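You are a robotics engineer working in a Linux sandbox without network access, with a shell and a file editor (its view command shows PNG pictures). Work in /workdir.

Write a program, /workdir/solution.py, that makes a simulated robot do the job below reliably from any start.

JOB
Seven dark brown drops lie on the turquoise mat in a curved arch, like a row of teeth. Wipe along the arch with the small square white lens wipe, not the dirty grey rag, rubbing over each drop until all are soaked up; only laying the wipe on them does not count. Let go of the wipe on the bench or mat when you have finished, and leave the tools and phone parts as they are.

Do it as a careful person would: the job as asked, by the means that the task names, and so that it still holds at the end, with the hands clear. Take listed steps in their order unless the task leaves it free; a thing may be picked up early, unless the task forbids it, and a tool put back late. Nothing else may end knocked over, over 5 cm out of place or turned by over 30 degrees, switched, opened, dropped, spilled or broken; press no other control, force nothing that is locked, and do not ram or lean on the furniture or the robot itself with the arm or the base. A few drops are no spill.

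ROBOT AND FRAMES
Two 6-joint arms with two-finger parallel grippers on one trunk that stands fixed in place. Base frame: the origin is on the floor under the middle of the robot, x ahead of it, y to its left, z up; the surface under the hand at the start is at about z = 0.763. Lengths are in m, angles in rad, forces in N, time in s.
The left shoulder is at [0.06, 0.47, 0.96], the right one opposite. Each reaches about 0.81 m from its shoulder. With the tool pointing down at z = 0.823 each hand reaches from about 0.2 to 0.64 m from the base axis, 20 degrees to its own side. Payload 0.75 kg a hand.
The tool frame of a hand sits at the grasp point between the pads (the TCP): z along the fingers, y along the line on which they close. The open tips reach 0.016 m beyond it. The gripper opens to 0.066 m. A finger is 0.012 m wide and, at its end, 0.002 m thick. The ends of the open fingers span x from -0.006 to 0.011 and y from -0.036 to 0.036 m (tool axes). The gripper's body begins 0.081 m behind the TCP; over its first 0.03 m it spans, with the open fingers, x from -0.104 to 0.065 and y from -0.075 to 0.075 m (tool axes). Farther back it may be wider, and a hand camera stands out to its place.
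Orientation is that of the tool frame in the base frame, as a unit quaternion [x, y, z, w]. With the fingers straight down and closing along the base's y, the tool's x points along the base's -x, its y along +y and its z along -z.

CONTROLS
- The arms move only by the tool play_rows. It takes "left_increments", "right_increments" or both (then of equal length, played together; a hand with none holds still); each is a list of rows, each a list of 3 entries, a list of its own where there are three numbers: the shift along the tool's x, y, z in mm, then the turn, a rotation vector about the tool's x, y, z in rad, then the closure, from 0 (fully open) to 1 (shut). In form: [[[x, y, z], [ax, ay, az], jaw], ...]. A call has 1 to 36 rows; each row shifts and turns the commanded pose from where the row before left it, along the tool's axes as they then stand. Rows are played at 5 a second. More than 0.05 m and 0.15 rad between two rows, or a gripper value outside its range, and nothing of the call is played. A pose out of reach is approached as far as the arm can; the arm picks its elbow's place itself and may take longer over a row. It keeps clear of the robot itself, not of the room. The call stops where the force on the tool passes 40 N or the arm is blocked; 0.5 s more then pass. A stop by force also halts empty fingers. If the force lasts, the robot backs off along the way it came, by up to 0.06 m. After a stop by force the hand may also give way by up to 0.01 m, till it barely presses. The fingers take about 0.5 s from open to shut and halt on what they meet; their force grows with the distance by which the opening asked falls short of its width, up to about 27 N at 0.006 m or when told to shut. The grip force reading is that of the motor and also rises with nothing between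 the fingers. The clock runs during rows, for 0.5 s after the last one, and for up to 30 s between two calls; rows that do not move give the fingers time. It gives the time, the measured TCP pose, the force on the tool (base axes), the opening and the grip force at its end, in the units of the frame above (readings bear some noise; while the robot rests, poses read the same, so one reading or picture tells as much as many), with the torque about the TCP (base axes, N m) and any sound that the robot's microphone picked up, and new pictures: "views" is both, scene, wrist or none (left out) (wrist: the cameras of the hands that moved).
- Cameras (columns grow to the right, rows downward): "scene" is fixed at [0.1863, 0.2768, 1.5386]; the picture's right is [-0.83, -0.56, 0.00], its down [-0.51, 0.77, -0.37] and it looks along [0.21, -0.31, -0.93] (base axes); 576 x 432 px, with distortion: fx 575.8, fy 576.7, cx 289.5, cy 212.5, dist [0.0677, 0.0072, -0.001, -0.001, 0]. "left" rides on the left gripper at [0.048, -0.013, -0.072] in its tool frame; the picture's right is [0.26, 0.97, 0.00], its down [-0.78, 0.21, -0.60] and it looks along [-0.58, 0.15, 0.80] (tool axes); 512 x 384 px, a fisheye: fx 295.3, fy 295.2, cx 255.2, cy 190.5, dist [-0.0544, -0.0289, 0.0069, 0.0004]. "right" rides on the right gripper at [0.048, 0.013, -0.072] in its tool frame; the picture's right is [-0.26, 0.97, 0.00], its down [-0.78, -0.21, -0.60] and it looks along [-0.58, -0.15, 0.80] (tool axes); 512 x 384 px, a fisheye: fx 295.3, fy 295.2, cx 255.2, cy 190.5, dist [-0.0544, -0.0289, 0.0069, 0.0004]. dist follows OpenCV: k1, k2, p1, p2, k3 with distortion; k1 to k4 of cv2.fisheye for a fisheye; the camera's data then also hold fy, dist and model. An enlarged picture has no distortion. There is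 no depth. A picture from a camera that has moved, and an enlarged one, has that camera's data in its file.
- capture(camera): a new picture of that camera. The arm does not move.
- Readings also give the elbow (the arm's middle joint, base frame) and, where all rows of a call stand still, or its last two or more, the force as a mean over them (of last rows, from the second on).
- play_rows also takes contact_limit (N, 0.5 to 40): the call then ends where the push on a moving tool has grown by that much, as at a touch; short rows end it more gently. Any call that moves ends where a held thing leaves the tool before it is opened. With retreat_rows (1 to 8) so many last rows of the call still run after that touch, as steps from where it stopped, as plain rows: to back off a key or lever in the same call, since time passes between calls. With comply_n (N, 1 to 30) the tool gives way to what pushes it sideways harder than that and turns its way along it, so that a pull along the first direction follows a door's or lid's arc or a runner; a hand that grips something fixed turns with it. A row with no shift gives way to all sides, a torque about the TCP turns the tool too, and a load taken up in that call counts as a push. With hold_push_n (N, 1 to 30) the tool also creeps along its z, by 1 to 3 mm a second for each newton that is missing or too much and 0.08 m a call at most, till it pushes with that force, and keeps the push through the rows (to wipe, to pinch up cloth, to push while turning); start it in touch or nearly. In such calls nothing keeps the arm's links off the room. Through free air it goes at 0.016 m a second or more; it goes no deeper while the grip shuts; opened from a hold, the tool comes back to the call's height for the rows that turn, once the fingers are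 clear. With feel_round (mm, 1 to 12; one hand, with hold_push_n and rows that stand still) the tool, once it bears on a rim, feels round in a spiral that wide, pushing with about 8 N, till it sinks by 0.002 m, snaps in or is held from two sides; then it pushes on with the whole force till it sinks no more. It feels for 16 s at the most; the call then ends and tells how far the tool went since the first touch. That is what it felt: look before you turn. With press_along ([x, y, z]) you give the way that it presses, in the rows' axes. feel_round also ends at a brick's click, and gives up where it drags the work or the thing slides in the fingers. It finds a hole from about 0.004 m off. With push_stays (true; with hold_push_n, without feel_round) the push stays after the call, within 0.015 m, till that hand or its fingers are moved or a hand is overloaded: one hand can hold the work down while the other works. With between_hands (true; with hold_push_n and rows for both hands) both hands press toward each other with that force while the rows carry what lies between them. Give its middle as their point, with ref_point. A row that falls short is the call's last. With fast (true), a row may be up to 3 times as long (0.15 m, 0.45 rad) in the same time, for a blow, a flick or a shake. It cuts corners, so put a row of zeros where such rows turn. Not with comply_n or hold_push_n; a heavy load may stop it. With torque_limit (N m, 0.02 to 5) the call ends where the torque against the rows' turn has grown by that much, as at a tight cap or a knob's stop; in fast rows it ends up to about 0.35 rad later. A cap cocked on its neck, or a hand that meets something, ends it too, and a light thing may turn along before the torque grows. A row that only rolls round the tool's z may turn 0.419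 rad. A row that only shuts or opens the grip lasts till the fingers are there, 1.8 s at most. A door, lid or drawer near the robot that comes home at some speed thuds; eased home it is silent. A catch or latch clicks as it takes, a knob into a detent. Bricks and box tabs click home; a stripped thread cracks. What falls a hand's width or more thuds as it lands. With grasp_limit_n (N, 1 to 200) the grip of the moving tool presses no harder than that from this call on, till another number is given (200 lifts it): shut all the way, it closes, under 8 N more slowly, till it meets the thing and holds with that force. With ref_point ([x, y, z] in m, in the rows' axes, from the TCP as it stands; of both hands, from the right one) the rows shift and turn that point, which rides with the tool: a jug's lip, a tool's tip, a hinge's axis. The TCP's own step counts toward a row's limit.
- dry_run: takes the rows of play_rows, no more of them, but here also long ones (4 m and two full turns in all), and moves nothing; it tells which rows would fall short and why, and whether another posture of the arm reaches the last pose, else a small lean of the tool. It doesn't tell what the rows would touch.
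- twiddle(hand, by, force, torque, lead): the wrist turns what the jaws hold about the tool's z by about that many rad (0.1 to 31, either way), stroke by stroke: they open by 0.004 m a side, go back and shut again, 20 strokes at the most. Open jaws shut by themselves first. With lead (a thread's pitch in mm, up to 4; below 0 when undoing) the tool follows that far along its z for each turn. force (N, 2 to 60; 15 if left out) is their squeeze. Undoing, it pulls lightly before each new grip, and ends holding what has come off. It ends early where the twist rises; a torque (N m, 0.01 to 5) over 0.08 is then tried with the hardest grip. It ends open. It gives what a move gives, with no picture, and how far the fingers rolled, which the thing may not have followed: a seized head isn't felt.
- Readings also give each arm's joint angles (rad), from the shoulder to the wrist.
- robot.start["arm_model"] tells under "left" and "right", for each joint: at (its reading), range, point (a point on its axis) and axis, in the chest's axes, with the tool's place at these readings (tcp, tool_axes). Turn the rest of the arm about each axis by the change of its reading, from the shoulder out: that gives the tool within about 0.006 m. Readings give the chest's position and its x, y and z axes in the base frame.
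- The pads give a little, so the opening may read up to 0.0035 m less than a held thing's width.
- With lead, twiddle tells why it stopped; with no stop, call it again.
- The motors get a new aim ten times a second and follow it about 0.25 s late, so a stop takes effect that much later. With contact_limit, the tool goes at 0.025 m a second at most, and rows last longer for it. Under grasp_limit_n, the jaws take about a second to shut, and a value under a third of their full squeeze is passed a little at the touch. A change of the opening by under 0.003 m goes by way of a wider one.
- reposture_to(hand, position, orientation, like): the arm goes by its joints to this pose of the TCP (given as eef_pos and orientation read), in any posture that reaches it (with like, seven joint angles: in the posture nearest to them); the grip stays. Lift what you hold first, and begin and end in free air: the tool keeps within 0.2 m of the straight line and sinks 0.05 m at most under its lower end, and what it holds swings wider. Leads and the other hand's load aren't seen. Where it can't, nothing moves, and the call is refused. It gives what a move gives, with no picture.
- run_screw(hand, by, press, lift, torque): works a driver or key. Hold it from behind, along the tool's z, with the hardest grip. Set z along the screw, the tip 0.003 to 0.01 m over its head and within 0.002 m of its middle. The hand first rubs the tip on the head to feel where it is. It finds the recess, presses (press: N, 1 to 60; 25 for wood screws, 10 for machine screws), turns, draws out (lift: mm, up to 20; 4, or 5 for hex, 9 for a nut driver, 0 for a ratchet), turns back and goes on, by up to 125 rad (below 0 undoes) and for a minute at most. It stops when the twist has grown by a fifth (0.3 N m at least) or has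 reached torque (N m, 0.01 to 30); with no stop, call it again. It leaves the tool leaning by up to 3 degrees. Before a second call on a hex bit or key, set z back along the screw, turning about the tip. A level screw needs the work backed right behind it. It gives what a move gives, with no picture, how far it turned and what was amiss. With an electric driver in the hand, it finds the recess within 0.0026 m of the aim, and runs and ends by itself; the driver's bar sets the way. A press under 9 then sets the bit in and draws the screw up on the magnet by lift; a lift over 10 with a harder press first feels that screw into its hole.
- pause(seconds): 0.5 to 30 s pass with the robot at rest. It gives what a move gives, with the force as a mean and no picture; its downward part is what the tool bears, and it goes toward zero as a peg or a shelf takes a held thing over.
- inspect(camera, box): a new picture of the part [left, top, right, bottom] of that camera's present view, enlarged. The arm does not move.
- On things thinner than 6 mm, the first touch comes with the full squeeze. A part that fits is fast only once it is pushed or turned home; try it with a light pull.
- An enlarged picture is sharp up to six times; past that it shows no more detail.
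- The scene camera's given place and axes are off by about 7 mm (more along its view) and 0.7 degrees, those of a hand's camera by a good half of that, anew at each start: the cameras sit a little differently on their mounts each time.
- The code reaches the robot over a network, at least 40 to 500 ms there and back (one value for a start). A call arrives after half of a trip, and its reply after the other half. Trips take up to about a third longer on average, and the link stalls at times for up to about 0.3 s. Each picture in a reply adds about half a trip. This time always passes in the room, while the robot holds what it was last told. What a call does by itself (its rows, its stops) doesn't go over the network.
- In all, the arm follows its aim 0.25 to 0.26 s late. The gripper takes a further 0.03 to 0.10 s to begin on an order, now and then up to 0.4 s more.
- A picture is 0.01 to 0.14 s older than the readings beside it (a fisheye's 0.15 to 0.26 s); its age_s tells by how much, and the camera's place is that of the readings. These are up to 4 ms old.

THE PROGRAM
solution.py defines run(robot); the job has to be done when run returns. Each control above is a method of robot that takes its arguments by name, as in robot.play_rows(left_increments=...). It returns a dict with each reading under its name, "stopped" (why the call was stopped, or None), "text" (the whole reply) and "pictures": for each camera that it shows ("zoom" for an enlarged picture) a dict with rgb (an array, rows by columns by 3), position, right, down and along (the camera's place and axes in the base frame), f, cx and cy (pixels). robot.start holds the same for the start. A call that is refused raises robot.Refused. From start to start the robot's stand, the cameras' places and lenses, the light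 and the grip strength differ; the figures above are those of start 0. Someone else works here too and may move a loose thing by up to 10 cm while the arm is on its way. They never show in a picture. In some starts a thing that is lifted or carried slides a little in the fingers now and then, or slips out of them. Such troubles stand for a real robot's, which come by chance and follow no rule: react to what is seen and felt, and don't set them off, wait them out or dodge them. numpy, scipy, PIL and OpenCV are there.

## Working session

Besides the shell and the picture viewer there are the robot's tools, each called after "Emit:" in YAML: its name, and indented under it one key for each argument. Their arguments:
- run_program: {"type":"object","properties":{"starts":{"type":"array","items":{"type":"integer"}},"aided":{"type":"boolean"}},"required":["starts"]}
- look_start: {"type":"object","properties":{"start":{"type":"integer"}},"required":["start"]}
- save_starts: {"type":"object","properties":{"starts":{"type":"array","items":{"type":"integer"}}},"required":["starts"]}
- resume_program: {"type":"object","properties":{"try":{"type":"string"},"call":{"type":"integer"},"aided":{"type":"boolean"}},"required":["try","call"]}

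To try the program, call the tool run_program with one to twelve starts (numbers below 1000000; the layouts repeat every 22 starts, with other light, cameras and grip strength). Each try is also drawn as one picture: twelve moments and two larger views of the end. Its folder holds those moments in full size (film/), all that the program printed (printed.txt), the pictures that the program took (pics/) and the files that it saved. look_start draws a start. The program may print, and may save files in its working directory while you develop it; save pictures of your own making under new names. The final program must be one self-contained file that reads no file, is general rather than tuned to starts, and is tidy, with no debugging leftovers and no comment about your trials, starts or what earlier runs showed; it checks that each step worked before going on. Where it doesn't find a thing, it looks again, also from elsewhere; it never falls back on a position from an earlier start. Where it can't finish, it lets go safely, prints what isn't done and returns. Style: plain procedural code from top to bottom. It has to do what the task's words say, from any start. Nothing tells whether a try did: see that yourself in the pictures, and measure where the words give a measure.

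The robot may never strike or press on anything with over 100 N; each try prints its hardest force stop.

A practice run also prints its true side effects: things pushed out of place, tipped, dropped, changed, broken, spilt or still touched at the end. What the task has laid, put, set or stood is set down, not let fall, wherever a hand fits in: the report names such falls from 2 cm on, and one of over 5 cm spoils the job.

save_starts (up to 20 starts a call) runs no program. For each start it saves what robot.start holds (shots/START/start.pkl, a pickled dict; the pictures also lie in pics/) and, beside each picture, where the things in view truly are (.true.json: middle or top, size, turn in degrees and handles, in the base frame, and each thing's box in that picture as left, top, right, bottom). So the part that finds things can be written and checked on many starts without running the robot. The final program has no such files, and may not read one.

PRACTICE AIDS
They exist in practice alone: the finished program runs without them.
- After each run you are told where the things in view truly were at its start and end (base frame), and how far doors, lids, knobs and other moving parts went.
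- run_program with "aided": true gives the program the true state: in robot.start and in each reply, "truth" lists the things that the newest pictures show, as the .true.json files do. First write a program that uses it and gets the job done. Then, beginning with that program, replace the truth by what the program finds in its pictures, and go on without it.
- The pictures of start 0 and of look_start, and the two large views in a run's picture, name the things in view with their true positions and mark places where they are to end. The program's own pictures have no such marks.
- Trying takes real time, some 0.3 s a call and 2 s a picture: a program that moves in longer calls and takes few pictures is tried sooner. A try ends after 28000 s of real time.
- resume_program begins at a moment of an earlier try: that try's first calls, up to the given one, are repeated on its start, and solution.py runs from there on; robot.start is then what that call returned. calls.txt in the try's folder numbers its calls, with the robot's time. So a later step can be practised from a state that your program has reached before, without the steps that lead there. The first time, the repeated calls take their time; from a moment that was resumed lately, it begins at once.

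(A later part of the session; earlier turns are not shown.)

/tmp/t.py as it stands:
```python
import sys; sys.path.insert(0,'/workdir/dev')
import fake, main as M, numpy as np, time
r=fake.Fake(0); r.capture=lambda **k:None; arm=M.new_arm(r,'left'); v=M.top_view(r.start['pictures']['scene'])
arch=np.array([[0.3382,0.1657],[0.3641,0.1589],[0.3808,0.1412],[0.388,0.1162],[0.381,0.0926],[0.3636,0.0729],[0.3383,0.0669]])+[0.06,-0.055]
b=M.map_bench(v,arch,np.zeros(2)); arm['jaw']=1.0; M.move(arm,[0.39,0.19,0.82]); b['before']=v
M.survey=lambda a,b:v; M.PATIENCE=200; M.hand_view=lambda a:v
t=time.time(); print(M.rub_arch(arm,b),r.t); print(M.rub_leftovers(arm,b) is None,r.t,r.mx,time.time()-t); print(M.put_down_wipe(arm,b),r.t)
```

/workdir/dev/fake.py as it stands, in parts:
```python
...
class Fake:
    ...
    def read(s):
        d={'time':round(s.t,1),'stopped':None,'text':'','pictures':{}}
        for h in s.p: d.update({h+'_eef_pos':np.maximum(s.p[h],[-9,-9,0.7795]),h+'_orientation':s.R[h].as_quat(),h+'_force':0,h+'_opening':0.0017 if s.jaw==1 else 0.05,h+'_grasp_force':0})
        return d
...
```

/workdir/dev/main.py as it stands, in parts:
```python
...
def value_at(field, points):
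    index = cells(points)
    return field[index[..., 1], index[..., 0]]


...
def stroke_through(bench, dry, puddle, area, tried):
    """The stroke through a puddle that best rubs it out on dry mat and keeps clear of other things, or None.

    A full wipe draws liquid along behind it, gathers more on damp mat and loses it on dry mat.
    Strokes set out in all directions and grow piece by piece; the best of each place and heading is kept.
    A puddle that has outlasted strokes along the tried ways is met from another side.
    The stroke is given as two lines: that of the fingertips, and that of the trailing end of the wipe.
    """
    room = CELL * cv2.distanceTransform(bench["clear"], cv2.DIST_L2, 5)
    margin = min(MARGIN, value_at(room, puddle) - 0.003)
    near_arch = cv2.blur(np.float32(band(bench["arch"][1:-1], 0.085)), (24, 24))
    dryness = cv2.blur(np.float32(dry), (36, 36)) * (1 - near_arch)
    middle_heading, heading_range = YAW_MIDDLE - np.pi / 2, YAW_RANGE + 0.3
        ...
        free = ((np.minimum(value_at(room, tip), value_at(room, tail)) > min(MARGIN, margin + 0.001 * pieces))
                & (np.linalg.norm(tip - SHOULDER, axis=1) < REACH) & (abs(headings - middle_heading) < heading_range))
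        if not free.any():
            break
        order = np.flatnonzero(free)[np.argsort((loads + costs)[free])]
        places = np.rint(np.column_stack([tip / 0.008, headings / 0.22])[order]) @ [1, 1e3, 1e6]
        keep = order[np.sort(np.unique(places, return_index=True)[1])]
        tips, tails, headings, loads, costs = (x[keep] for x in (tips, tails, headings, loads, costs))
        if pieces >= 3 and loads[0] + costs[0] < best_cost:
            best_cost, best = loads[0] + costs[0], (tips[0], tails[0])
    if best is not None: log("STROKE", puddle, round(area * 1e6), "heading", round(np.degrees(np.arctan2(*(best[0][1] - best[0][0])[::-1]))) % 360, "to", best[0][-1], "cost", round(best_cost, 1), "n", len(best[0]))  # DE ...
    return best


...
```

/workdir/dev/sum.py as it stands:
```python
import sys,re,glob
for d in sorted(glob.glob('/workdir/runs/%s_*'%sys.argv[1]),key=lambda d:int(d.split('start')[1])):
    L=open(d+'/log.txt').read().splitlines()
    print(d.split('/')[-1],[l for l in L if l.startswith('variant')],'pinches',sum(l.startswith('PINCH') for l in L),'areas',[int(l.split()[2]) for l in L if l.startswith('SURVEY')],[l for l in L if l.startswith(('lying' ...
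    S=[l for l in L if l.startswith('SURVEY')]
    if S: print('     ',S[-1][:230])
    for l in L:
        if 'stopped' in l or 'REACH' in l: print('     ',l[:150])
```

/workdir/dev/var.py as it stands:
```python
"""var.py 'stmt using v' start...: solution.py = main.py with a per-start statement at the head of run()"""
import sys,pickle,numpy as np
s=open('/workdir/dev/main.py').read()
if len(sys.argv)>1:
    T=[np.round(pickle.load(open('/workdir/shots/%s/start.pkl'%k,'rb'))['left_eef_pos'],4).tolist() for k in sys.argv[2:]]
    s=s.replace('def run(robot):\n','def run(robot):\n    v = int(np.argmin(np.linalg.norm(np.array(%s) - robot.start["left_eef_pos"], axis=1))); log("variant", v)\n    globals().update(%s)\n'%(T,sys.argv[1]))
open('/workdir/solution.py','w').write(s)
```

View /tmp/o.png

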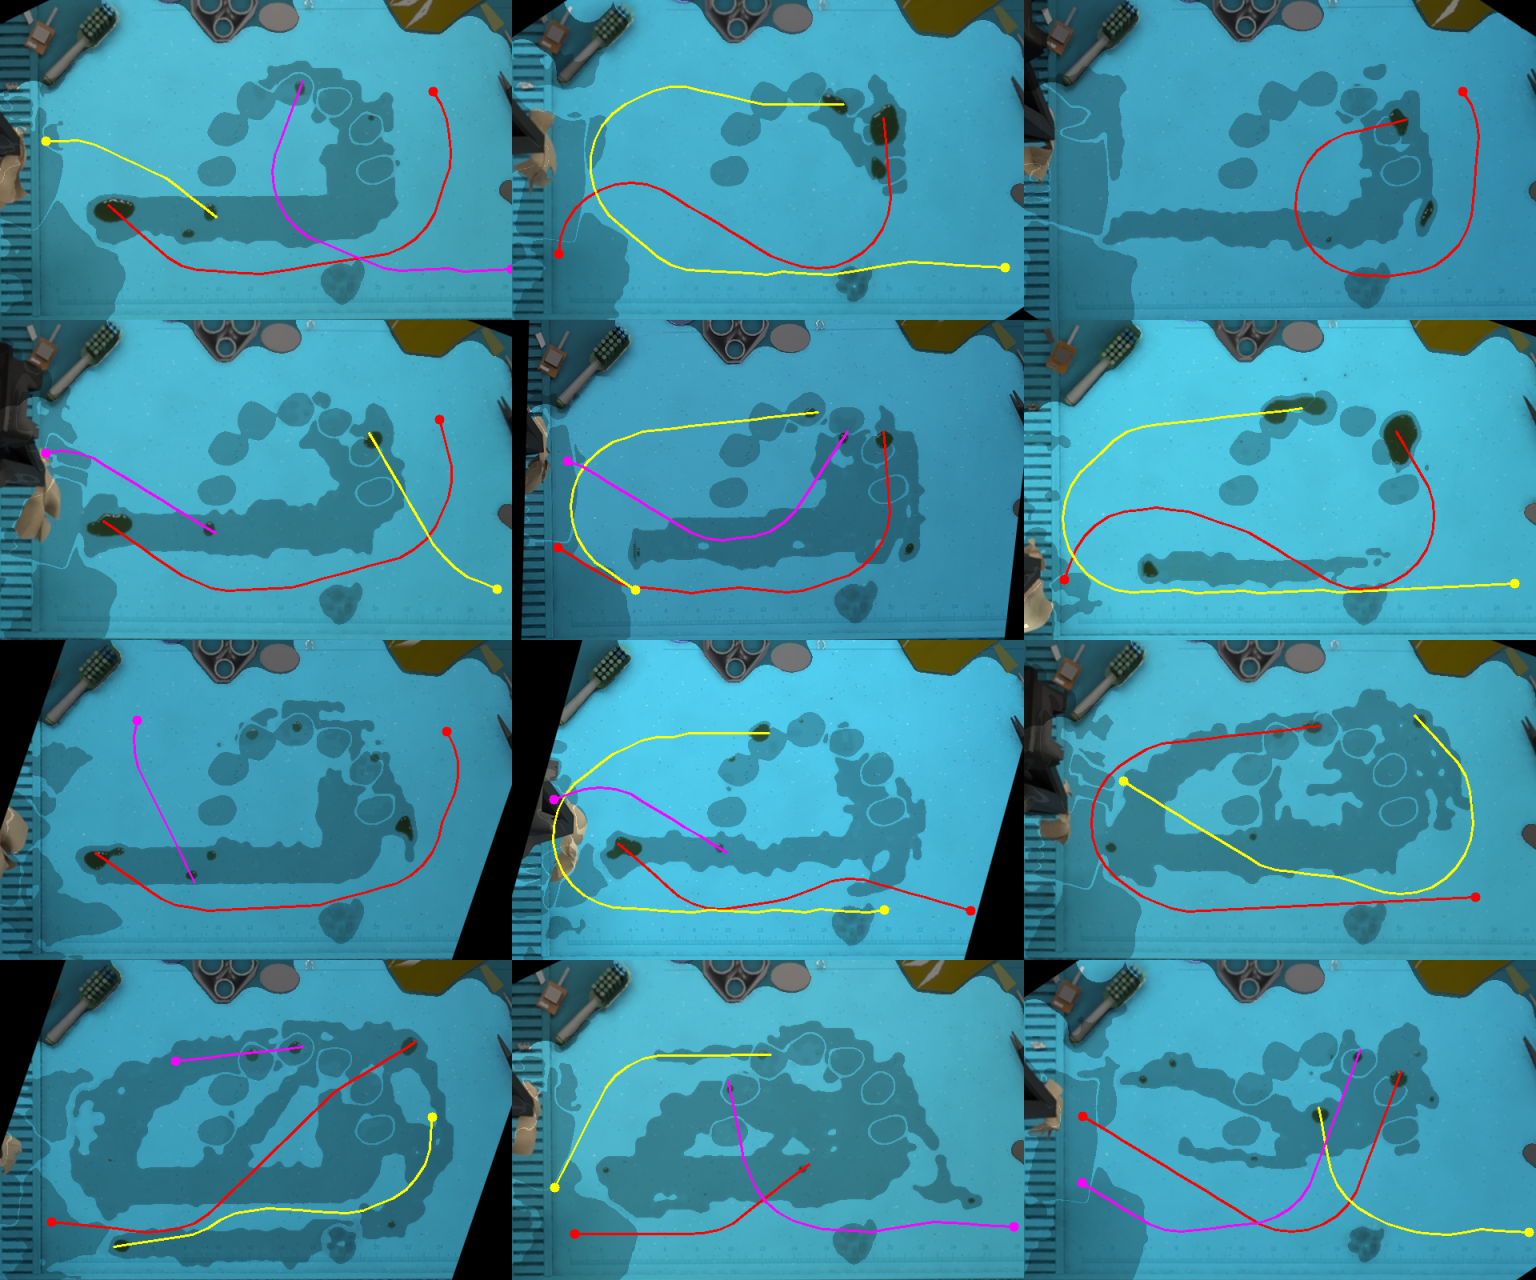

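```bash
cd /workdir/dev; python3 - <<'E'
s=open('main.py').read()
def rep(a,b):
    global s
    assert s.count(a)==1,a
    s=s.replace(a,b)
rep('''        if pieces >= 3 and loads[0] + costs[0] < best_cost:
            best_cost, best = loads[0] + costs[0], (tips[0], tails[0])
''','''        totals = costs + loads * (1 + 2 * value_at(near_arch, tails[:, -1]))
        if pieces >= 3 and totals.min() < best_cost:
            best_cost, best = totals.min(), (tips[totals.argmin()], tails[totals.argmin()])
''')
rep('''    Strokes set out in all directions''','''    It is kept off the arch, where what it left behind would be hard to get at again.
    Strokes set out in all directions''')
open('main.py','w').write(s)
E
python3 /tmp/t.py && python3 plan.py 048_start68:3 048_start62:3 && python3 var.py; cmp main.py ../solution.py
```

```text
True 69.2
False 311.8000000000002 0.135403856006025 0.629281759262085
True 324.6000000000002
048_start68:3 78 28 0.13 | 048_start68:3 63 25 0.06 | 048_start68:3 42 12 0.17 | 048_start62:3 14 17 0.05 | 048_start62:3 13 19 0.18 | 048_start62:3 12 25 0.13 | 
```

Emit:
run_program:
  starts: [70,71,72,73,74,75,76,77]

```text
start 70: the program ran to its end; ended at 550 s after 192 calls; force stops 0; side effects: none; picture: runs/049_start70/film.png
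truly, at the start (base frame, m): lens wipe middle [0.34, 0.24, 0.764], its own corners [[0.315, 0.292, 0.767], [0.293, 0.206, 0.763], [0.365, 0.189, 0.764], [0.386, 0.274, 0.766]], 100% lying open; new screen middle [0.393, 0.38, 0.769], turned -178.0 degrees; spray pump middle [0.585, 0.427, 0.924], slid to -0.0 (shut 0.0, open 0.006); open phone frame middle [0.385, 0.378, 0.765], turned 179.0 degrees; laminator lid middle [0.386, 0.602, 0.861], turned to -0.0 degrees (shut 0.0, open 100.0); backlight panel middle [0.377, 0.375, 0.761], turned -177.0 degrees; nine key middle [0.501, 0.411, 0.774], slid to -0.0 (shut 0.0, open 0.001); six key middle [0.501, 0.404, 0.774], slid to -0.0 (shut 0.0, open 0.001); hash key middle [0.502, 0.417, 0.774], slid to -0.0 (shut 0.0, open 0.001); three key middle [0.5, 0.397, 0.774], slid to -0.0 (shut 0.0, open 0.001); foil scrap middle [0.482, 0.439, 0.76], turned -90.0 degrees; contact strip middle [0.294, 0.427, 0.76], turned -90.0 degrees; plastic spacer middle [0.487, 0.449, 0.761], turned -90.0 degrees; film tab middle [0.347, 0.336, 0.76], turned -90.0 degrees; tape wad middle [0.291, 0.442, 0.761], turned -90.0 degrees; steel spatula middle [0.308, -0.054, 0.765], turned 54.0 degrees
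truly, at the end (base frame, m): lens wipe middle [0.343, 0.197, 0.764], its own corners [[0.34, 0.209, 0.765], [0.331, 0.206, 0.764], [0.352, 0.206, 0.764], [0.35, 0.204, 0.763]], 11% lying open; new screen middle [0.393, 0.38, 0.769], turned -178.0 degrees; open phone frame middle [0.385, 0.378, 0.765], turned 179.0 degrees; backlight panel middle [0.377, 0.375, 0.761], turned -177.0 degrees; laminator lid middle [0.386, 0.602, 0.861], turned to -0.0 degrees (shut 0.0, open 100.0); film tab middle [0.347, 0.336, 0.76], turned -90.0 degrees; contact strip middle [0.294, 0.427, 0.76], turned -90.0 degrees; contact strip middle [0.288, 0.429, 0.76], turned -90.0 degrees; tape wad middle [0.291, 0.442, 0.761], turned -90.0 degrees; three key middle [0.5, 0.397, 0.774], slid to -0.0 (shut 0.0, open 0.001); six key middle [0.501, 0.404, 0.774], slid to -0.0 (shut 0.0, open 0.001); nine key middle [0.501, 0.411, 0.774], slid to -0.0 (shut 0.0, open 0.001); hash key middle [0.502, 0.417, 0.774], slid to -0.0 (shut 0.0, open 0.001); side key middle [0.397, 0.287, 0.766], turned -90.0 degrees; foil scrap middle [0.482, 0.439, 0.76], turned -90.0 degrees; two key middle [0.513, 0.396, 0.774], slid to -0.0 (shut 0.0, open 0.001)
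truly, parts that move: spray pump slides from 0 (shut) to 6 (open) mm: -0 at the start, -0 to -0 on the way, -0 at the end; laminator lid turns from 0 (shut) to 100 (open) degrees: -0 at the start, -0 to -0 on the way, -0 at the end; nine key slides from 0 (shut) to 1 (open) mm: -0 at the start, -0 to -0 on the way, -0 at the end; six key slides from 0 (shut) to 1 (open) mm: -0 at the start, -0 to -0 on the way, -0 at the end; hash key slides from 0 (shut) to 1 (open) mm: -0 at the start, -0 to -0 on the way, -0 at the end; three key slides from 0 (shut) to 1 (open) mm: -0 at the start, -0 to -0 on the way, -0 at the end; black tweezers arm turns from 3 (shut) to 0 (open) degrees: 3 at the start, 3 to 3 on the way, 3 at the end; glue syringe plunger slides from 0 (shut) to 19 (open) mm: 0 at the start, 0 to 0 on the way, 0 at the end
The arch is wiped, and no drop is to be seen on the mat.

start 71: the program ran to its end; ended at 902 s after 283 calls; force stops 0; side effects: none; picture: runs/049_start71/film.png
truly, at the start (base frame, m): lens wipe middle [0.39, 0.24, 0.764], its own corners [[0.365, 0.292, 0.767], [0.343, 0.207, 0.763], [0.415, 0.189, 0.764], [0.436, 0.274, 0.766]], 100% lying open; contact strip middle [0.343, 0.427, 0.76], turned -90.0 degrees; contact strip middle [0.338, 0.429, 0.76], turned -90.0 degrees; tape wad middle [0.341, 0.442, 0.761], turned -90.0 degrees; new screen middle [0.442, 0.38, 0.769], turned -178.0 degrees; backlight panel middle [0.426, 0.375, 0.761], turned -177.0 degrees; open phone frame middle [0.435, 0.378, 0.765], turned 179.0 degrees; film tab middle [0.397, 0.336, 0.76], turned -90.0 degrees; laminator lid middle [0.436, 0.602, 0.861], turned to -0.0 degrees (shut 0.0, open 100.0); laminator power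 switch middle [0.297, 0.575, 0.809], turned to -12.0 degrees (shut -12.0, open 12.0); charging port flex middle [0.484, 0.266, 0.766], turned -118.0 degrees; vacuum laminator middle [0.435, 0.602, 0.806], turned -90.0 degrees; six key middle [0.55, 0.404, 0.774], slid to -0.0 (shut 0.0, open 0.001); nine key middle [0.551, 0.411, 0.774], slid to -0.0 (shut 0.0, open 0.001); foil scrap middle [0.532, 0.439, 0.76], turned -90.0 degrees; spray pump middle [0.635, 0.427, 0.924], slid to -0.0 (shut 0.0, open 0.006)
truly, at the end (base frame, m): lens wipe middle [0.396, 0.197, 0.764], its own corners [[0.395, 0.225, 0.763], [0.393, 0.199, 0.764], [0.408, 0.19, 0.764], [0.405, 0.212, 0.763]], 14% lying open; contact strip middle [0.343, 0.427, 0.76], turned -90.0 degrees; contact strip middle [0.338, 0.429, 0.76], turned -90.0 degrees; new screen middle [0.442, 0.38, 0.769], turned -178.0 degrees; tape wad middle [0.341, 0.442, 0.761], turned -90.0 degrees; laminator lid middle [0.436, 0.602, 0.861], turned to -0.0 degrees (shut 0.0, open 100.0); open phone frame middle [0.435, 0.378, 0.765], turned 179.0 degrees; backlight panel middle [0.426, 0.375, 0.761], turned -177.0 degrees; film tab middle [0.397, 0.336, 0.76], turned -90.0 degrees; side key middle [0.447, 0.287, 0.766], turned -90.0 degrees; vacuum laminator middle [0.435, 0.602, 0.806], turned -90.0 degrees; foil scrap middle [0.532, 0.439, 0.76], turned -90.0 degrees; plastic spacer middle [0.537, 0.449, 0.761], turned -90.0 degrees; charging port flex middle [0.484, 0.266, 0.766], turned -118.0 degrees; frame clip middle [0.491, 0.277, 0.765], turned -90.0 degrees; keypad phone middle [0.561, 0.374, 0.767], turned -94.0 degrees
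truly, parts that move: laminator lid turns from 0 (shut) to 100 (open) degrees: -0 at the start, -0 to -0 on the way, -0 at the end; laminator power switch turns from -12 (shut) to 12 (open) degrees: -12 at the start, -12 to -12 on the way, -12 at the end; six key slides from 0 (shut) to 1 (open) mm: -0 at the start, -0 to -0 on the way, -0 at the end; nine key slides from 0 (shut) to 1 (open) mm: -0 at the start, -0 to -0 on the way, -0 at the end; spray pump slides from 0 (shut) to 6 (open) mm: -0 at the start, -0 to -0 on the way, -0 at the end; laminator start button slides from 0 (shut) to 2 (open) mm: -0 at the start, -0 to -0 on the way, -0 at the end; black tweezers arm turns from 3 (shut) to 0 (open) degrees: 3 at the start, 3 to 3 on the way, 3 at the end; glue syringe plunger slides from 0 (shut) to 19 (open) mm: 0 at the start, 0 to 0 on the way, 0 at the end
Not done: 3 droplet(s), 173 mm2 in all, are left on the mat.

start 72: the program ran to its end; ended at 729 s after 234 calls; force stops 0; side effects: none; picture: runs/049_start72/film.png
truly, at the start (base frame, m): lens wipe middle [0.39, 0.19, 0.764], its own corners [[0.365, 0.242, 0.767], [0.343, 0.156, 0.763], [0.415, 0.139, 0.764], [0.436, 0.224, 0.766]], 100% lying open; laminator lid middle [0.436, 0.552, 0.861], turned to -0.0 degrees (shut 0.0, open 100.0); new screen middle [0.443, 0.33, 0.769], turned -178.0 degrees; open phone frame middle [0.435, 0.328, 0.765], turned 179.0 degrees; contact strip middle [0.344, 0.377, 0.76], turned -90.0 degrees; tape wad middle [0.341, 0.392, 0.761], turned -90.0 degrees; backlight panel middle [0.426, 0.325, 0.761], turned -177.0 degrees; contact strip middle [0.338, 0.379, 0.76], turned -90.0 degrees; film tab middle [0.397, 0.286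, 0.76], turned -90.0 degrees; spray pump middle [0.635, 0.377, 0.924], slid to -0.0 (shut 0.0, open 0.006); vacuum laminator middle [0.435, 0.552, 0.806], turned -90.0 degrees; laminator power switch middle [0.297, 0.525, 0.809], turned to -12.0 degrees (shut -12.0, open 12.0); steel spatula middle [0.358, -0.104, 0.765], turned 54.0 degrees; black tweezers arm middle [0.396, -0.099, 0.767], turned to 3.0 degrees (shut 3.0, open 0.0); black tweezers middle [0.403, -0.095, 0.764], turned 29.0 degrees; foil scrap middle [0.532, 0.389, 0.76], turned -90.0 degrees
truly, at the end (base frame, m): lens wipe middle [0.394, 0.163, 0.765], its own corners [[0.379, 0.191, 0.763], [0.377, 0.17, 0.763], [0.416, 0.156, 0.763], [0.402, 0.174, 0.763]], 18% lying open; laminator lid middle [0.436, 0.552, 0.861], turned to -0.0 degrees (shut 0.0, open 100.0); laminator power switch middle [0.297, 0.525, 0.809], turned to -12.0 degrees (shut -12.0, open 12.0); vacuum laminator middle [0.435, 0.552, 0.806], turned -90.0 degrees; tape wad middle [0.341, 0.392, 0.761], turned -90.0 degrees; contact strip middle [0.344, 0.377, 0.76], turned -90.0 degrees; contact strip middle [0.338, 0.379, 0.76], turned -90.0 degrees; laminator start button middle [0.301, 0.57, 0.81], slid to -0.0 (shut 0.0, open 0.002); new screen middle [0.443, 0.33, 0.769], turned -178.0 degrees; open phone frame middle [0.435, 0.328, 0.765], turned 179.0 degrees; backlight panel middle [0.426, 0.325, 0.761], turned -177.0 degrees; film tab middle [0.397, 0.286, 0.76], turned -90.0 degrees; foil scrap middle [0.532, 0.389, 0.76], turned -90.0 degrees; plastic spacer middle [0.537, 0.399, 0.761], turned -90.0 degrees; hash key middle [0.552, 0.367, 0.774], slid to -0.0 (shut 0.0, open 0.001); nine key middle [0.551, 0.361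, 0.774], slid to -0.0 (shut 0.0, open 0.001)
truly, parts that move: laminator lid turns from 0 (shut) to 100 (open) degrees: -0 at the start, -0 to -0 on the way, -0 at the end; spray pump slides from 0 (shut) to 6 (open) mm: -0 at the start, -0 to -0 on the way, -0 at the end; laminator power switch turns from -12 (shut) to 12 (open) degrees: -12 at the start, -12 to -12 on the way, -12 at the end; black tweezers arm turns from 3 (shut) to 0 (open) degrees: 3 at the start, 3 to 3 on the way, 3 at the end; nine key slides from 0 (shut) to 1 (open) mm: -0 at the start, -0 to -0 on the way, -0 at the end; hash key slides from 0 (shut) to 1 (open) mm: -0 at the start, -0 to -0 on the way, -0 at the end; six key slides from 0 (shut) to 1 (open) mm: -0 at the start, -0 to -0 on the way, -0 at the end; laminator start button slides from 0 (shut) to 2 (open) mm: -0 at the start, -0 to -0 on the way, -0 at the end
The arch is wiped, and no drop is to be seen on the mat.

start 73: the program ran to its end; ended at 820 s after 256 calls; force stops 0; side effects: none; picture: runs/049_start73/film.png
truly, at the start (base frame, m): lens wipe middle [0.34, 0.24, 0.764], its own corners [[0.315, 0.292, 0.767], [0.293, 0.207, 0.763], [0.365, 0.189, 0.764], [0.386, 0.274, 0.766]], 100% lying open; spray pump middle [0.585, 0.427, 0.924], slid to -0.0 (shut 0.0, open 0.006); laminator lid middle [0.386, 0.602, 0.861], turned to -0.0 degrees (shut 0.0, open 100.0); steel spatula middle [0.308, -0.054, 0.765], turned 54.0 degrees; black tweezers arm middle [0.346, -0.049, 0.767], turned to 3.0 degrees (shut 3.0, open 0.0); black tweezers middle [0.353, -0.045, 0.764], turned 29.0 degrees; new screen middle [0.392, 0.38, 0.769], turned -178.0 degrees; glue syringe plunger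 middle [0.367, -0.057, 0.766], slid to 0.0 (shut 0.0, open 0.019); open phone frame middle [0.385, 0.378, 0.765], turned 179.0 degrees; hash key middle [0.502, 0.417, 0.774], slid to -0.0 (shut 0.0, open 0.001); nine key middle [0.501, 0.411, 0.774], slid to -0.0 (shut 0.0, open 0.001); six key middle [0.5, 0.404, 0.774], slid to -0.0 (shut 0.0, open 0.001); glue syringe middle [0.399, -0.039, 0.766], turned -150.0 degrees; three key middle [0.5, 0.397, 0.774], slid to -0.0 (shut 0.0, open 0.001); alcohol spray bottle middle [0.585, 0.427, 0.835], turned -90.0 degrees; backlight panel middle [0.376, 0.375, 0.761], turned -177.0 degrees
truly, at the end (base frame, m): lens wipe middle [0.342, 0.22, 0.764], its own corners [[0.337, 0.248, 0.763], [0.334, 0.233, 0.763], [0.355, 0.218, 0.764], [0.355, 0.229, 0.763]], 15% lying open; laminator lid middle [0.386, 0.602, 0.861], turned to -0.0 degrees (shut 0.0, open 100.0); new screen middle [0.392, 0.38, 0.769], turned -178.0 degrees; open phone frame middle [0.385, 0.378, 0.765], turned 179.0 degrees; backlight panel middle [0.376, 0.375, 0.761], turned -177.0 degrees; contact strip middle [0.293, 0.427, 0.76], turned -90.0 degrees; tape wad middle [0.291, 0.442, 0.761], turned -90.0 degrees; contact strip middle [0.288, 0.429, 0.76], turned -90.0 degrees; film tab middle [0.347, 0.336, 0.76], turned -90.0 degrees; vacuum laminator middle [0.385, 0.602, 0.806], turned -90.0 degrees; nine key middle [0.501, 0.411, 0.774], slid to -0.0 (shut 0.0, open 0.001); six key middle [0.5, 0.404, 0.774], slid to -0.0 (shut 0.0, open 0.001); hash key middle [0.502, 0.417, 0.774], slid to -0.0 (shut 0.0, open 0.001); three key middle [0.5, 0.397, 0.774], slid to -0.0 (shut 0.0, open 0.001); laminator power switch middle [0.247, 0.575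, 0.809], turned to -12.0 degrees (shut -12.0, open 12.0); foil scrap middle [0.482, 0.439, 0.76], turned -90.0 degrees
truly, parts that move: spray pump slides from 0 (shut) to 6 (open) mm: -0 at the start, -0 to -0 on the way, -0 at the end; laminator lid turns from 0 (shut) to 100 (open) degrees: -0 at the start, -0 to -0 on the way, -0 at the end; black tweezers arm turns from 3 (shut) to 0 (open) degrees: 3 at the start, 3 to 3 on the way, 3 at the end; glue syringe plunger slides from 0 (shut) to 19 (open) mm: 0 at the start, 0 to 0 on the way, 0 at the end; hash key slides from 0 (shut) to 1 (open) mm: -0 at the start, -0 to -0 on the way, -0 at the end; nine key slides from 0 (shut) to 1 (open) mm: -0 at the start, -0 to -0 on the way, -0 at the end; six key slides from 0 (shut) to 1 (open) mm: -0 at the start, -0 to -0 on the way, -0 at the end; three key slides from 0 (shut) to 1 (open) mm: -0 at the start, -0 to -0 on the way, -0 at the end
Not done: 3 droplet(s), 40 mm2 in all, are left on the mat.

start 74: the program ran to its end; ended at 446 s after 161 calls; force stops 0; side effects: none; picture: runs/049_start74/film.png
truly, at the start (base frame, m): lens wipe middle [0.39, 0.24, 0.764], its own corners [[0.365, 0.292, 0.767], [0.343, 0.207, 0.763], [0.415, 0.189, 0.764], [0.436, 0.274, 0.766]], 100% lying open; steel spatula middle [0.358, -0.054, 0.765], turned 54.0 degrees; black tweezers arm middle [0.396, -0.049, 0.767], turned to 3.0 degrees (shut 3.0, open 0.0); black tweezers middle [0.403, -0.045, 0.764], turned 29.0 degrees; glue syringe plunger middle [0.417, -0.057, 0.766], slid to 0.0 (shut 0.0, open 0.019); glue crumb middle [0.347, -0.119, 0.764], turned -90.0 degrees; glue syringe middle [0.449, -0.039, 0.766], turned -150.0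 degrees; flux syringe plunger middle [0.387, -0.14, 0.766], slid to 0.0 (shut 0.0, open 0.019); steel spudger middle [0.442, -0.08, 0.766], turned 23.0 degrees; flux syringe middle [0.424, -0.129, 0.766], turned -164.0 degrees; tape scrap middle [0.49, -0.014, 0.763], turned -90.0 degrees; data plug middle [0.341, -0.18, 0.768], turned 165.0 degrees; steel tweezers arm middle [0.413, -0.158, 0.767], turned to 3.0 degrees (shut 3.0, open 0.0); steel tweezers middle [0.419, -0.156, 0.764], turned 16.0 degrees; crumpled tape middle [0.519, 0.019, 0.773], turned -91.0 degrees; plastic disc middle [0.491, 0.12, 0.763], turned -90.0 degrees
truly, at the end (base frame, m): lens wipe middle [0.394, 0.22, 0.764], its own corners [[0.386, 0.229, 0.763], [0.376, 0.227, 0.763], [0.399, 0.228, 0.764], [0.393, 0.228, 0.765]], 13% lying open; contact strip middle [0.343, 0.427, 0.76], turned -90.0 degrees; contact strip middle [0.338, 0.429, 0.76], turned -90.0 degrees; tape wad middle [0.341, 0.442, 0.761], turned -90.0 degrees; new screen middle [0.442, 0.38, 0.769], turned -178.0 degrees; laminator lid middle [0.436, 0.602, 0.861], turned to -0.0 degrees (shut 0.0, open 100.0); open phone frame middle [0.435, 0.378, 0.765], turned 179.0 degrees; backlight panel middle [0.426, 0.375, 0.761], turned -177.0 degrees; film tab middle [0.397, 0.336, 0.76], turned -90.0 degrees; laminator power switch middle [0.297, 0.575, 0.809], turned to -12.0 degrees (shut -12.0, open 12.0); spray pump middle [0.635, 0.427, 0.924], slid to -0.0 (shut 0.0, open 0.006); side key middle [0.447, 0.287, 0.766], turned -90.0 degrees; vacuum laminator middle [0.435, 0.602, 0.806], turned -90.0 degrees; hash key middle [0.552, 0.417, 0.774], slid to -0.0 (shut 0.0, open 0.001); charging port flex middle [0.484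, 0.266, 0.766], turned -118.0 degrees; keypad phone middle [0.561, 0.374, 0.767], turned -94.0 degrees
truly, parts that move: black tweezers arm turns from 3 (shut) to 0 (open) degrees: 3 at the start, 3 to 3 on the way, 3 at the end; glue syringe plunger slides from 0 (shut) to 19 (open) mm: 0 at the start, 0 to 0 on the way, 0 at the end; flux syringe plunger slides from 0 (shut) to 19 (open) mm: 0 at the start, 0 to 0 on the way, 0 at the end; steel tweezers arm turns from 3 (shut) to 0 (open) degrees: 3 at the start, 3 to 3 on the way, 3 at the end; laminator lid turns from 0 (shut) to 100 (open) degrees: -0 at the start, -0 to -0 on the way, -0 at the end; spray pump slides from 0 (shut) to 6 (open) mm: -0 at the start, -0 to -0 on the way, -0 at the end; laminator power switch turns from -12 (shut) to 12 (open) degrees: -12 at the start, -12 to -12 on the way, -12 at the end; five key slides from 0 (shut) to 1 (open) mm: -0 at the start, -0 to -0 on the way, -0 at the end
The arch is wiped, and no drop is to be seen on the mat.

start 75: the program ran to its end; ended at 507 s after 177 calls; force stops 0; side effects: none; picture: runs/049_start75/film.png
truly, at the start (base frame, m): lens wipe middle [0.39, 0.19, 0.764], its own corners [[0.365, 0.242, 0.767], [0.343, 0.156, 0.763], [0.415, 0.139, 0.764], [0.436, 0.224, 0.766]], 100% lying open; laminator lid middle [0.436, 0.552, 0.861], turned to -0.0 degrees (shut 0.0, open 100.0); contact strip middle [0.344, 0.377, 0.76], turned -90.0 degrees; tape wad middle [0.341, 0.392, 0.761], turned -90.0 degrees; new screen middle [0.443, 0.33, 0.769], turned -178.0 degrees; open phone frame middle [0.435, 0.328, 0.765], turned 179.0 degrees; backlight panel middle [0.426, 0.325, 0.761], turned -177.0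 degrees; laminator power switch middle [0.297, 0.525, 0.809], turned to -12.0 degrees (shut -12.0, open 12.0); film tab middle [0.397, 0.286, 0.76], turned -90.0 degrees; black tweezers arm middle [0.396, -0.099, 0.767], turned to 3.0 degrees (shut 3.0, open 0.0); steel spatula middle [0.358, -0.104, 0.765], turned 54.0 degrees; black tweezers middle [0.403, -0.095, 0.764], turned 29.0 degrees; vacuum laminator middle [0.435, 0.552, 0.806], turned -90.0 degrees; glue syringe plunger middle [0.417, -0.108, 0.766], slid to 0.0 (shut 0.0, open 0.019); glue syringe middle [0.449, -0.089, 0.766], turned -150.0 degrees; spray pump middle [0.635, 0.377, 0.924], slid to -0.0 (shut 0.0, open 0.006)
truly, at the end (base frame, m): lens wipe middle [0.398, 0.169, 0.764], its own corners [[0.381, 0.189, 0.764], [0.387, 0.173, 0.763], [0.413, 0.166, 0.764], [0.403, 0.187, 0.763]], 16% lying open; laminator lid middle [0.436, 0.552, 0.861], turned to -0.0 degrees (shut 0.0, open 100.0); laminator power switch middle [0.297, 0.525, 0.809], turned to -12.0 degrees (shut -12.0, open 12.0); vacuum laminator middle [0.435, 0.552, 0.806], turned -90.0 degrees; tape wad middle [0.341, 0.392, 0.761], turned -90.0 degrees; contact strip middle [0.344, 0.377, 0.76], turned -90.0 degrees; contact strip middle [0.338, 0.379, 0.76], turned -90.0 degrees; new screen middle [0.443, 0.33, 0.769], turned -178.0 degrees; open phone frame middle [0.435, 0.328, 0.765], turned 179.0 degrees; backlight panel middle [0.426, 0.325, 0.761], turned -177.0 degrees; spray pump middle [0.635, 0.377, 0.924], slid to -0.0 (shut 0.0, open 0.006); film tab middle [0.397, 0.286, 0.76], turned -90.0 degrees; foil scrap middle [0.532, 0.389, 0.76], turned -90.0 degrees; plastic spacer middle [0.537, 0.399, 0.761], turned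 -90.0 degrees; hash key middle [0.552, 0.367, 0.774], slid to -0.0 (shut 0.0, open 0.001); nine key middle [0.551, 0.361, 0.774], slid to -0.0 (shut 0.0, open 0.001)
truly, parts that move: laminator lid turns from 0 (shut) to 100 (open) degrees: -0 at the start, -0 to -0 on the way, -0 at the end; laminator power switch turns from -12 (shut) to 12 (open) degrees: -12 at the start, -12 to -12 on the way, -12 at the end; black tweezers arm turns from 3 (shut) to 0 (open) degrees: 3 at the start, 3 to 3 on the way, 3 at the end; glue syringe plunger slides from 0 (shut) to 19 (open) mm: 0 at the start, 0 to 0 on the way, 0 at the end; spray pump slides from 0 (shut) to 6 (open) mm: -0 at the start, -0 to -0 on the way, -0 at the end; nine key slides from 0 (shut) to 1 (open) mm: -0 at the start, -0 to -0 on the way, -0 at the end; six key slides from 0 (shut) to 1 (open) mm: -0 at the start, -0 to -0 on the way, -0 at the end; three key slides from 0 (shut) to 1 (open) mm: -0 at the start, -0 to -0 on the way, -0 at the end
The arch is wiped, and no drop is to be seen on the mat.

start 76: the program ran to its end; ended at 718 s after 261 calls; force stops 0; side effects: none; picture: runs/049_start76/film.png
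truly, at the start (base frame, m): lens wipe middle [0.34, 0.24, 0.764], its own corners [[0.315, 0.292, 0.767], [0.293, 0.206, 0.763], [0.365, 0.189, 0.764], [0.386, 0.274, 0.766]], 100% lying open; steel spatula middle [0.308, -0.054, 0.765], turned 54.0 degrees; black tweezers arm middle [0.346, -0.049, 0.767], turned to 3.0 degrees (shut 3.0, open 0.0); black tweezers middle [0.353, -0.045, 0.764], turned 29.0 degrees; glue syringe plunger middle [0.367, -0.058, 0.766], slid to 0.0 (shut 0.0, open 0.019); glue syringe middle [0.399, -0.039, 0.766], turned -150.0 degrees; glue crumb middle [0.297, -0.119, 0.764], turned -90.0 degrees; steel spudger middle [0.392, -0.08, 0.766], turned 23.0 degrees; tape scrap middle [0.44, -0.014, 0.763], turned -90.0 degrees; laminator lid middle [0.386, 0.602, 0.861], turned to -0.0 degrees (shut 0.0, open 100.0); spray pump middle [0.585, 0.427, 0.924], slid to -0.0 (shut 0.0, open 0.006); flux syringe plunger middle [0.337, -0.14, 0.766], slid to 0.0 (shut 0.0, open 0.019); flux syringe middle [0.374, -0.129, 0.766], turned -164.0 degrees; crumpled tape middle [0.469, 0.019, 0.773], turned -91.0 degrees; memory card middle [0.461, 0.066, 0.763], turned -90.0 degrees; new screen middle [0.393, 0.38, 0.769], turned -178.0 degrees
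truly, at the end (base frame, m): lens wipe middle [0.338, 0.211, 0.764], its own corners [[0.334, 0.229, 0.764], [0.329, 0.211, 0.763], [0.347, 0.208, 0.764], [0.348, 0.229, 0.763]], 15% lying open; new screen middle [0.393, 0.38, 0.769], turned -178.0 degrees; open phone frame middle [0.385, 0.378, 0.765], turned 179.0 degrees; laminator lid middle [0.386, 0.602, 0.861], turned to -0.0 degrees (shut 0.0, open 100.0); backlight panel middle [0.377, 0.375, 0.761], turned -177.0 degrees; film tab middle [0.347, 0.336, 0.76], turned -90.0 degrees; contact strip middle [0.294, 0.427, 0.76], turned -90.0 degrees; tape wad middle [0.291, 0.442, 0.761], turned -90.0 degrees; contact strip middle [0.288, 0.429, 0.76], turned -90.0 degrees; two key middle [0.513, 0.396, 0.774], slid to -0.0 (shut 0.0, open 0.001); okay key middle [0.512, 0.386, 0.774], slid to -0.0 (shut 0.0, open 0.001); vacuum laminator middle [0.385, 0.602, 0.806], turned -90.0 degrees; keypad phone middle [0.511, 0.374, 0.767], turned -94.0 degrees; one key middle [0.526, 0.396, 0.774], slid to -0.0 (shut 0.0, open 0.001); frame clip middle [0.441, 0.277, 0.765], turned -90.0 degrees; charging port flex middle [0.434, 0.266, 0.766], turned -118.0 degrees
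truly, parts that move: black tweezers arm turns from 3 (shut) to 0 (open) degrees: 3 at the start, 3 to 3 on the way, 3 at the end; glue syringe plunger slides from 0 (shut) to 19 (open) mm: 0 at the start, 0 to 0 on the way, 0 at the end; laminator lid turns from 0 (shut) to 100 (open) degrees: -0 at the start, -0 to -0 on the way, -0 at the end; spray pump slides from 0 (shut) to 6 (open) mm: -0 at the start, -0 to -0 on the way, -0 at the end; flux syringe plunger slides from 0 (shut) to 19 (open) mm: 0 at the start, 0 to 0 on the way, 0 at the end; two key slides from 0 (shut) to 1 (open) mm: -0 at the start, -0 to -0 on the way, -0 at the end; okay key slides from 0 (shut) to 1 (open) mm: -0 at the start, -0 to -0 on the way, -0 at the end; one key slides from 0 (shut) to 1 (open) mm: -0 at the start, -0 to -0 on the way, -0 at the end
The arch is wiped, and no drop is to be seen on the mat.

start 77: the program ran to its end; ended at 828 s after 272 calls; force stops 0; side effects: none; picture: runs/049_start77/film.png
truly, at the start (base frame, m): lens wipe middle [0.39, 0.24, 0.764], its own corners [[0.365, 0.292, 0.767], [0.343, 0.206, 0.763], [0.415, 0.189, 0.764], [0.436, 0.274, 0.766]], 100% lying open; spray pump middle [0.635, 0.427, 0.924], slid to -0.0 (shut 0.0, open 0.006); new screen middle [0.443, 0.38, 0.769], turned -178.0 degrees; open phone frame middle [0.435, 0.378, 0.765], turned 179.0 degrees; backlight panel middle [0.427, 0.375, 0.761], turned -177.0 degrees; laminator lid middle [0.436, 0.602, 0.861], turned to -0.0 degrees (shut 0.0, open 100.0); film tab middle [0.397, 0.336, 0.76], turned -90.0 degrees; tape wad middle [0.341, 0.442, 0.761], turned -90.0 degrees; three key middle [0.55, 0.397, 0.774], slid to -0.0 (shut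 0.0, open 0.001); six key middle [0.551, 0.404, 0.774], slid to -0.0 (shut 0.0, open 0.001); nine key middle [0.551, 0.411, 0.774], slid to -0.0 (shut 0.0, open 0.001); hash key middle [0.552, 0.417, 0.774], slid to -0.0 (shut 0.0, open 0.001); okay key middle [0.562, 0.386, 0.774], slid to -0.0 (shut 0.0, open 0.001); two key middle [0.563, 0.396, 0.774], slid to -0.0 (shut 0.0, open 0.001); five key middle [0.563, 0.403, 0.774], slid to -0.0 (shut 0.0, open 0.001); foil scrap middle [0.532, 0.439, 0.76], turned -90.0 degrees
truly, at the end (base frame, m): lens wipe middle [0.392, 0.212, 0.764], its own corners [[0.389, 0.214, 0.766], [0.384, 0.229, 0.764], [0.398, 0.225, 0.763], [0.392, 0.217, 0.764]], 9% lying open; contact strip middle [0.344, 0.427, 0.76], turned -90.0 degrees; contact strip middle [0.338, 0.429, 0.76], turned -90.0 degrees; tape wad middle [0.341, 0.442, 0.761], turned -90.0 degrees; laminator lid middle [0.436, 0.602, 0.861], turned to -0.0 degrees (shut 0.0, open 100.0); new screen middle [0.443, 0.38, 0.769], turned -178.0 degrees; open phone frame middle [0.435, 0.378, 0.765], turned 179.0 degrees; backlight panel middle [0.427, 0.375, 0.761], turned -177.0 degrees; film tab middle [0.397, 0.336, 0.76], turned -90.0 degrees; laminator power switch middle [0.297, 0.575, 0.809], turned to -12.0 degrees (shut -12.0, open 12.0); vacuum laminator middle [0.435, 0.602, 0.806], turned -90.0 degrees; side key middle [0.447, 0.287, 0.766], turned -90.0 degrees; laminator start button middle [0.301, 0.62, 0.81], slid to -0.0 (shut 0.0, open 0.002); foil scrap middle [0.532, 0.439, 0.76], turned -90.0 degrees; six key middle [0.551, 0.404, 0.774], slid to -0.0 (shut 0.0, open 0.001); three key middle [0.55, 0.397, 0.774], slid to -0.0 (shut 0.0, open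 0.001)
truly, parts that move: spray pump slides from 0 (shut) to 6 (open) mm: -0 at the start, -0 to -0 on the way, -0 at the end; laminator lid turns from 0 (shut) to 100 (open) degrees: -0 at the start, -0 to -0 on the way, -0 at the end; three key slides from 0 (shut) to 1 (open) mm: -0 at the start, -0 to -0 on the way, -0 at the end; six key slides from 0 (shut) to 1 (open) mm: -0 at the start, -0 to -0 on the way, -0 at the end; nine key slides from 0 (shut) to 1 (open) mm: -0 at the start, -0 to -0 on the way, -0 at the end; hash key slides from 0 (shut) to 1 (open) mm: -0 at the start, -0 to -0 on the way, -0 at the end; okay key slides from 0 (shut) to 1 (open) mm: -0 at the start, -0 to -0 on the way, -0 at the end; two key slides from 0 (shut) to 1 (open) mm: -0 at the start, -0 to -0 on the way, -0 at the end
Not done: 1 droplet(s), 32 mm2 in all, are left on the mat.
```

```bash
cd /workdir/dev; python3 sum.py 049; python3 ov.py 049_start71:2:8 049_start73:2:8 049_start77:2:8 | grep -v '^ ' >/dev/null; python3 - <<'E'
import sys; sys.argv=['x','049']
import eff,numpy as np
R=[p for p in eff.rows if 'style' in p]
for p in R:
    if p['after']>0.3*p['area']: print('%s k%2d h%3d s%d (%.3f,%.3f) %3d>%3d'%(p['run'][-2:],p.get('k',0),p['head'],p['style'][0],*p['pos'],p['area'],p['after']))
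print(len(R))
E
```

```text
049_start70 [] pinches 1 areas [378, 251, 140, 161, 44, 79, 30, 0] ['lying [0.3455, 0.2039] [0.3867, 0.2357, 0.816]']
      SURVEY area 0 []
049_start71 [] pinches 1 areas [370, 363, 206, 218, 201, 186, 198, 147, 173] ['lying [0.4023, 0.1892] [0.4316, 0.2199, 0.8127]']
      SURVEY area 173 [(137, 0.369, 0.157), (24, 0.336, 0.209), (13, 0.375, 0.22)]
049_start72 [] pinches 3 areas [560, 176, 86, 84, 7, 12, 0] ['lying [0.3956, 0.1709] [0.426, 0.1973, 0.8167]']
      SURVEY area 0 []
049_start73 [] pinches 1 areas [417, 68, 90, 61, 41, 44, 40] ['lying [0.3426, 0.2196] [0.3774, 0.2421, 0.8129]']
      SURVEY area 40 [(16, 0.335, 0.081), (14, 0.395, 0.106), (9, 0.372, 0.155)]
049_start74 [] pinches 1 areas [389, 177, 82, 12, 0] ['lying [0.4438, 0.2396] [0.4325, 0.2282, 0.811]', 'lying [0.3971, 0.2203] [0.4305, 0.2279, 0.8117]']
      SURVEY area 0 []
049_start75 [] pinches 2 areas [502, 69, 47, 194, 16, 0] ['lying None [0.4234, 0.1901, 0.8168]', 'lying [0.4329, 0.187] [0.409, 0.1686, 0.8299]', 'lying [0.3959, 0.1672] [0.4246, 0.1899, 0.8179]']
      SURVEY area 0 []
049_start76 [] pinches 3 areas [430, 208, 72, 30, 128, 60, 25, 43, 12, 0] ['lying [0.3369, 0.215] [0.3778, 0.2305, 0.815]']
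      SURVEY area 0 []
049_start77 [] pinches 1 areas [280, 156, 87, 110, 198, 84, 39, 19, 29, 33, 32] ['lying [0.3952, 0.2125] [0.4192, 0.2356, 0.8102]']
      SURVEY area 32 [(32, 0.372, 0.023)]
71 k 2 h128 s0 (0.376,0.042) 173> 98
71 k 4 h216 s0 (0.373,0.217)  81> 82
71 k 6 h342 s1 (0.373,0.217)  82> 47
71 k 7 h285 s0 (0.339,0.209)  76> 31
71 k 9 h  1 s2 (0.374,0.218)  47> 49
71 k11 h241 s0 (0.373,0.155) 136>125
71 k12 h  1 s3 (0.374,0.218)  49> 42
71 k13 h229 s1 (0.372,0.157) 125> 93
71 k14 h248 s4 (0.375,0.219)  42> 59
71 k15 h260 s1 (0.338,0.210)  34> 34
71 k16 h248 s2 (0.369,0.158)  93>163
71 k18 h260 s2 (0.337,0.209)  34> 20
71 k19 h229 s3 (0.369,0.157) 163>109
71 k20 h260 s3 (0.336,0.209)  20> 24
71 k21 h342 s0 (0.375,0.217)  16> 14
71 k22 h115 s4 (0.369,0.157) 109>137
71 k23 h267 s4 (0.336,0.209)  24> 24
71 k24 h254 s1 (0.375,0.220)  14> 13
72 k 3 h134 s0 (0.428,0.013) 162> 77
72 k 4 h 96 s0 (0.447,0.063)  90> 44
72 k 5 h197 s1 (0.429,0.014)  77> 35
72 k 7 h292 s0 (0.374,0.193)  34> 16
72 k10 h  1 s1 (0.373,0.192)  16> 44
73 k 6 h210 s0 (0.370,0.132)  12> 31
73 k 9 h204 s1 (0.371,0.133)  31> 24
73 k10 h103 s0 (0.300,0.012)  14> 11
73 k14 h 65 s0 (0.372,0.153)  15> 11
73 k16 h153 s0 (0.396,0.106)   7> 16
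73 k18 h 90 s1 (0.395,0.106)  16> 14
73 k19 h115 s1 (0.371,0.155)  11>  9
74 k 2 h267 s0 (0.335,0.217) 169> 62
74 k 3 h 14 s0 (0.366,0.214) 101> 44
74 k 4 h 59 s0 (0.368,0.158)  81> 33
76 k 3 h197 s0 (0.374,0.063) 128>117
76 k12 h273 s0 (0.269,0.120)  44> 25
76 k14 h267 s1 (0.268,0.122)  25> 43
77 k11 h229 s1 (0.382,0.270)  37> 50
77 k14 h311 s2 (0.383,0.269)  50> 31
77 k15 h235 s1 (0.369,0.226)  28> 31
77 k22 h115 s1 (0.373,0.022)   4> 29
77 k23 h122 s2 (0.371,0.022)  29> 33
77 k24 h342 s3 (0.370,0.022)  33> 32
125
```

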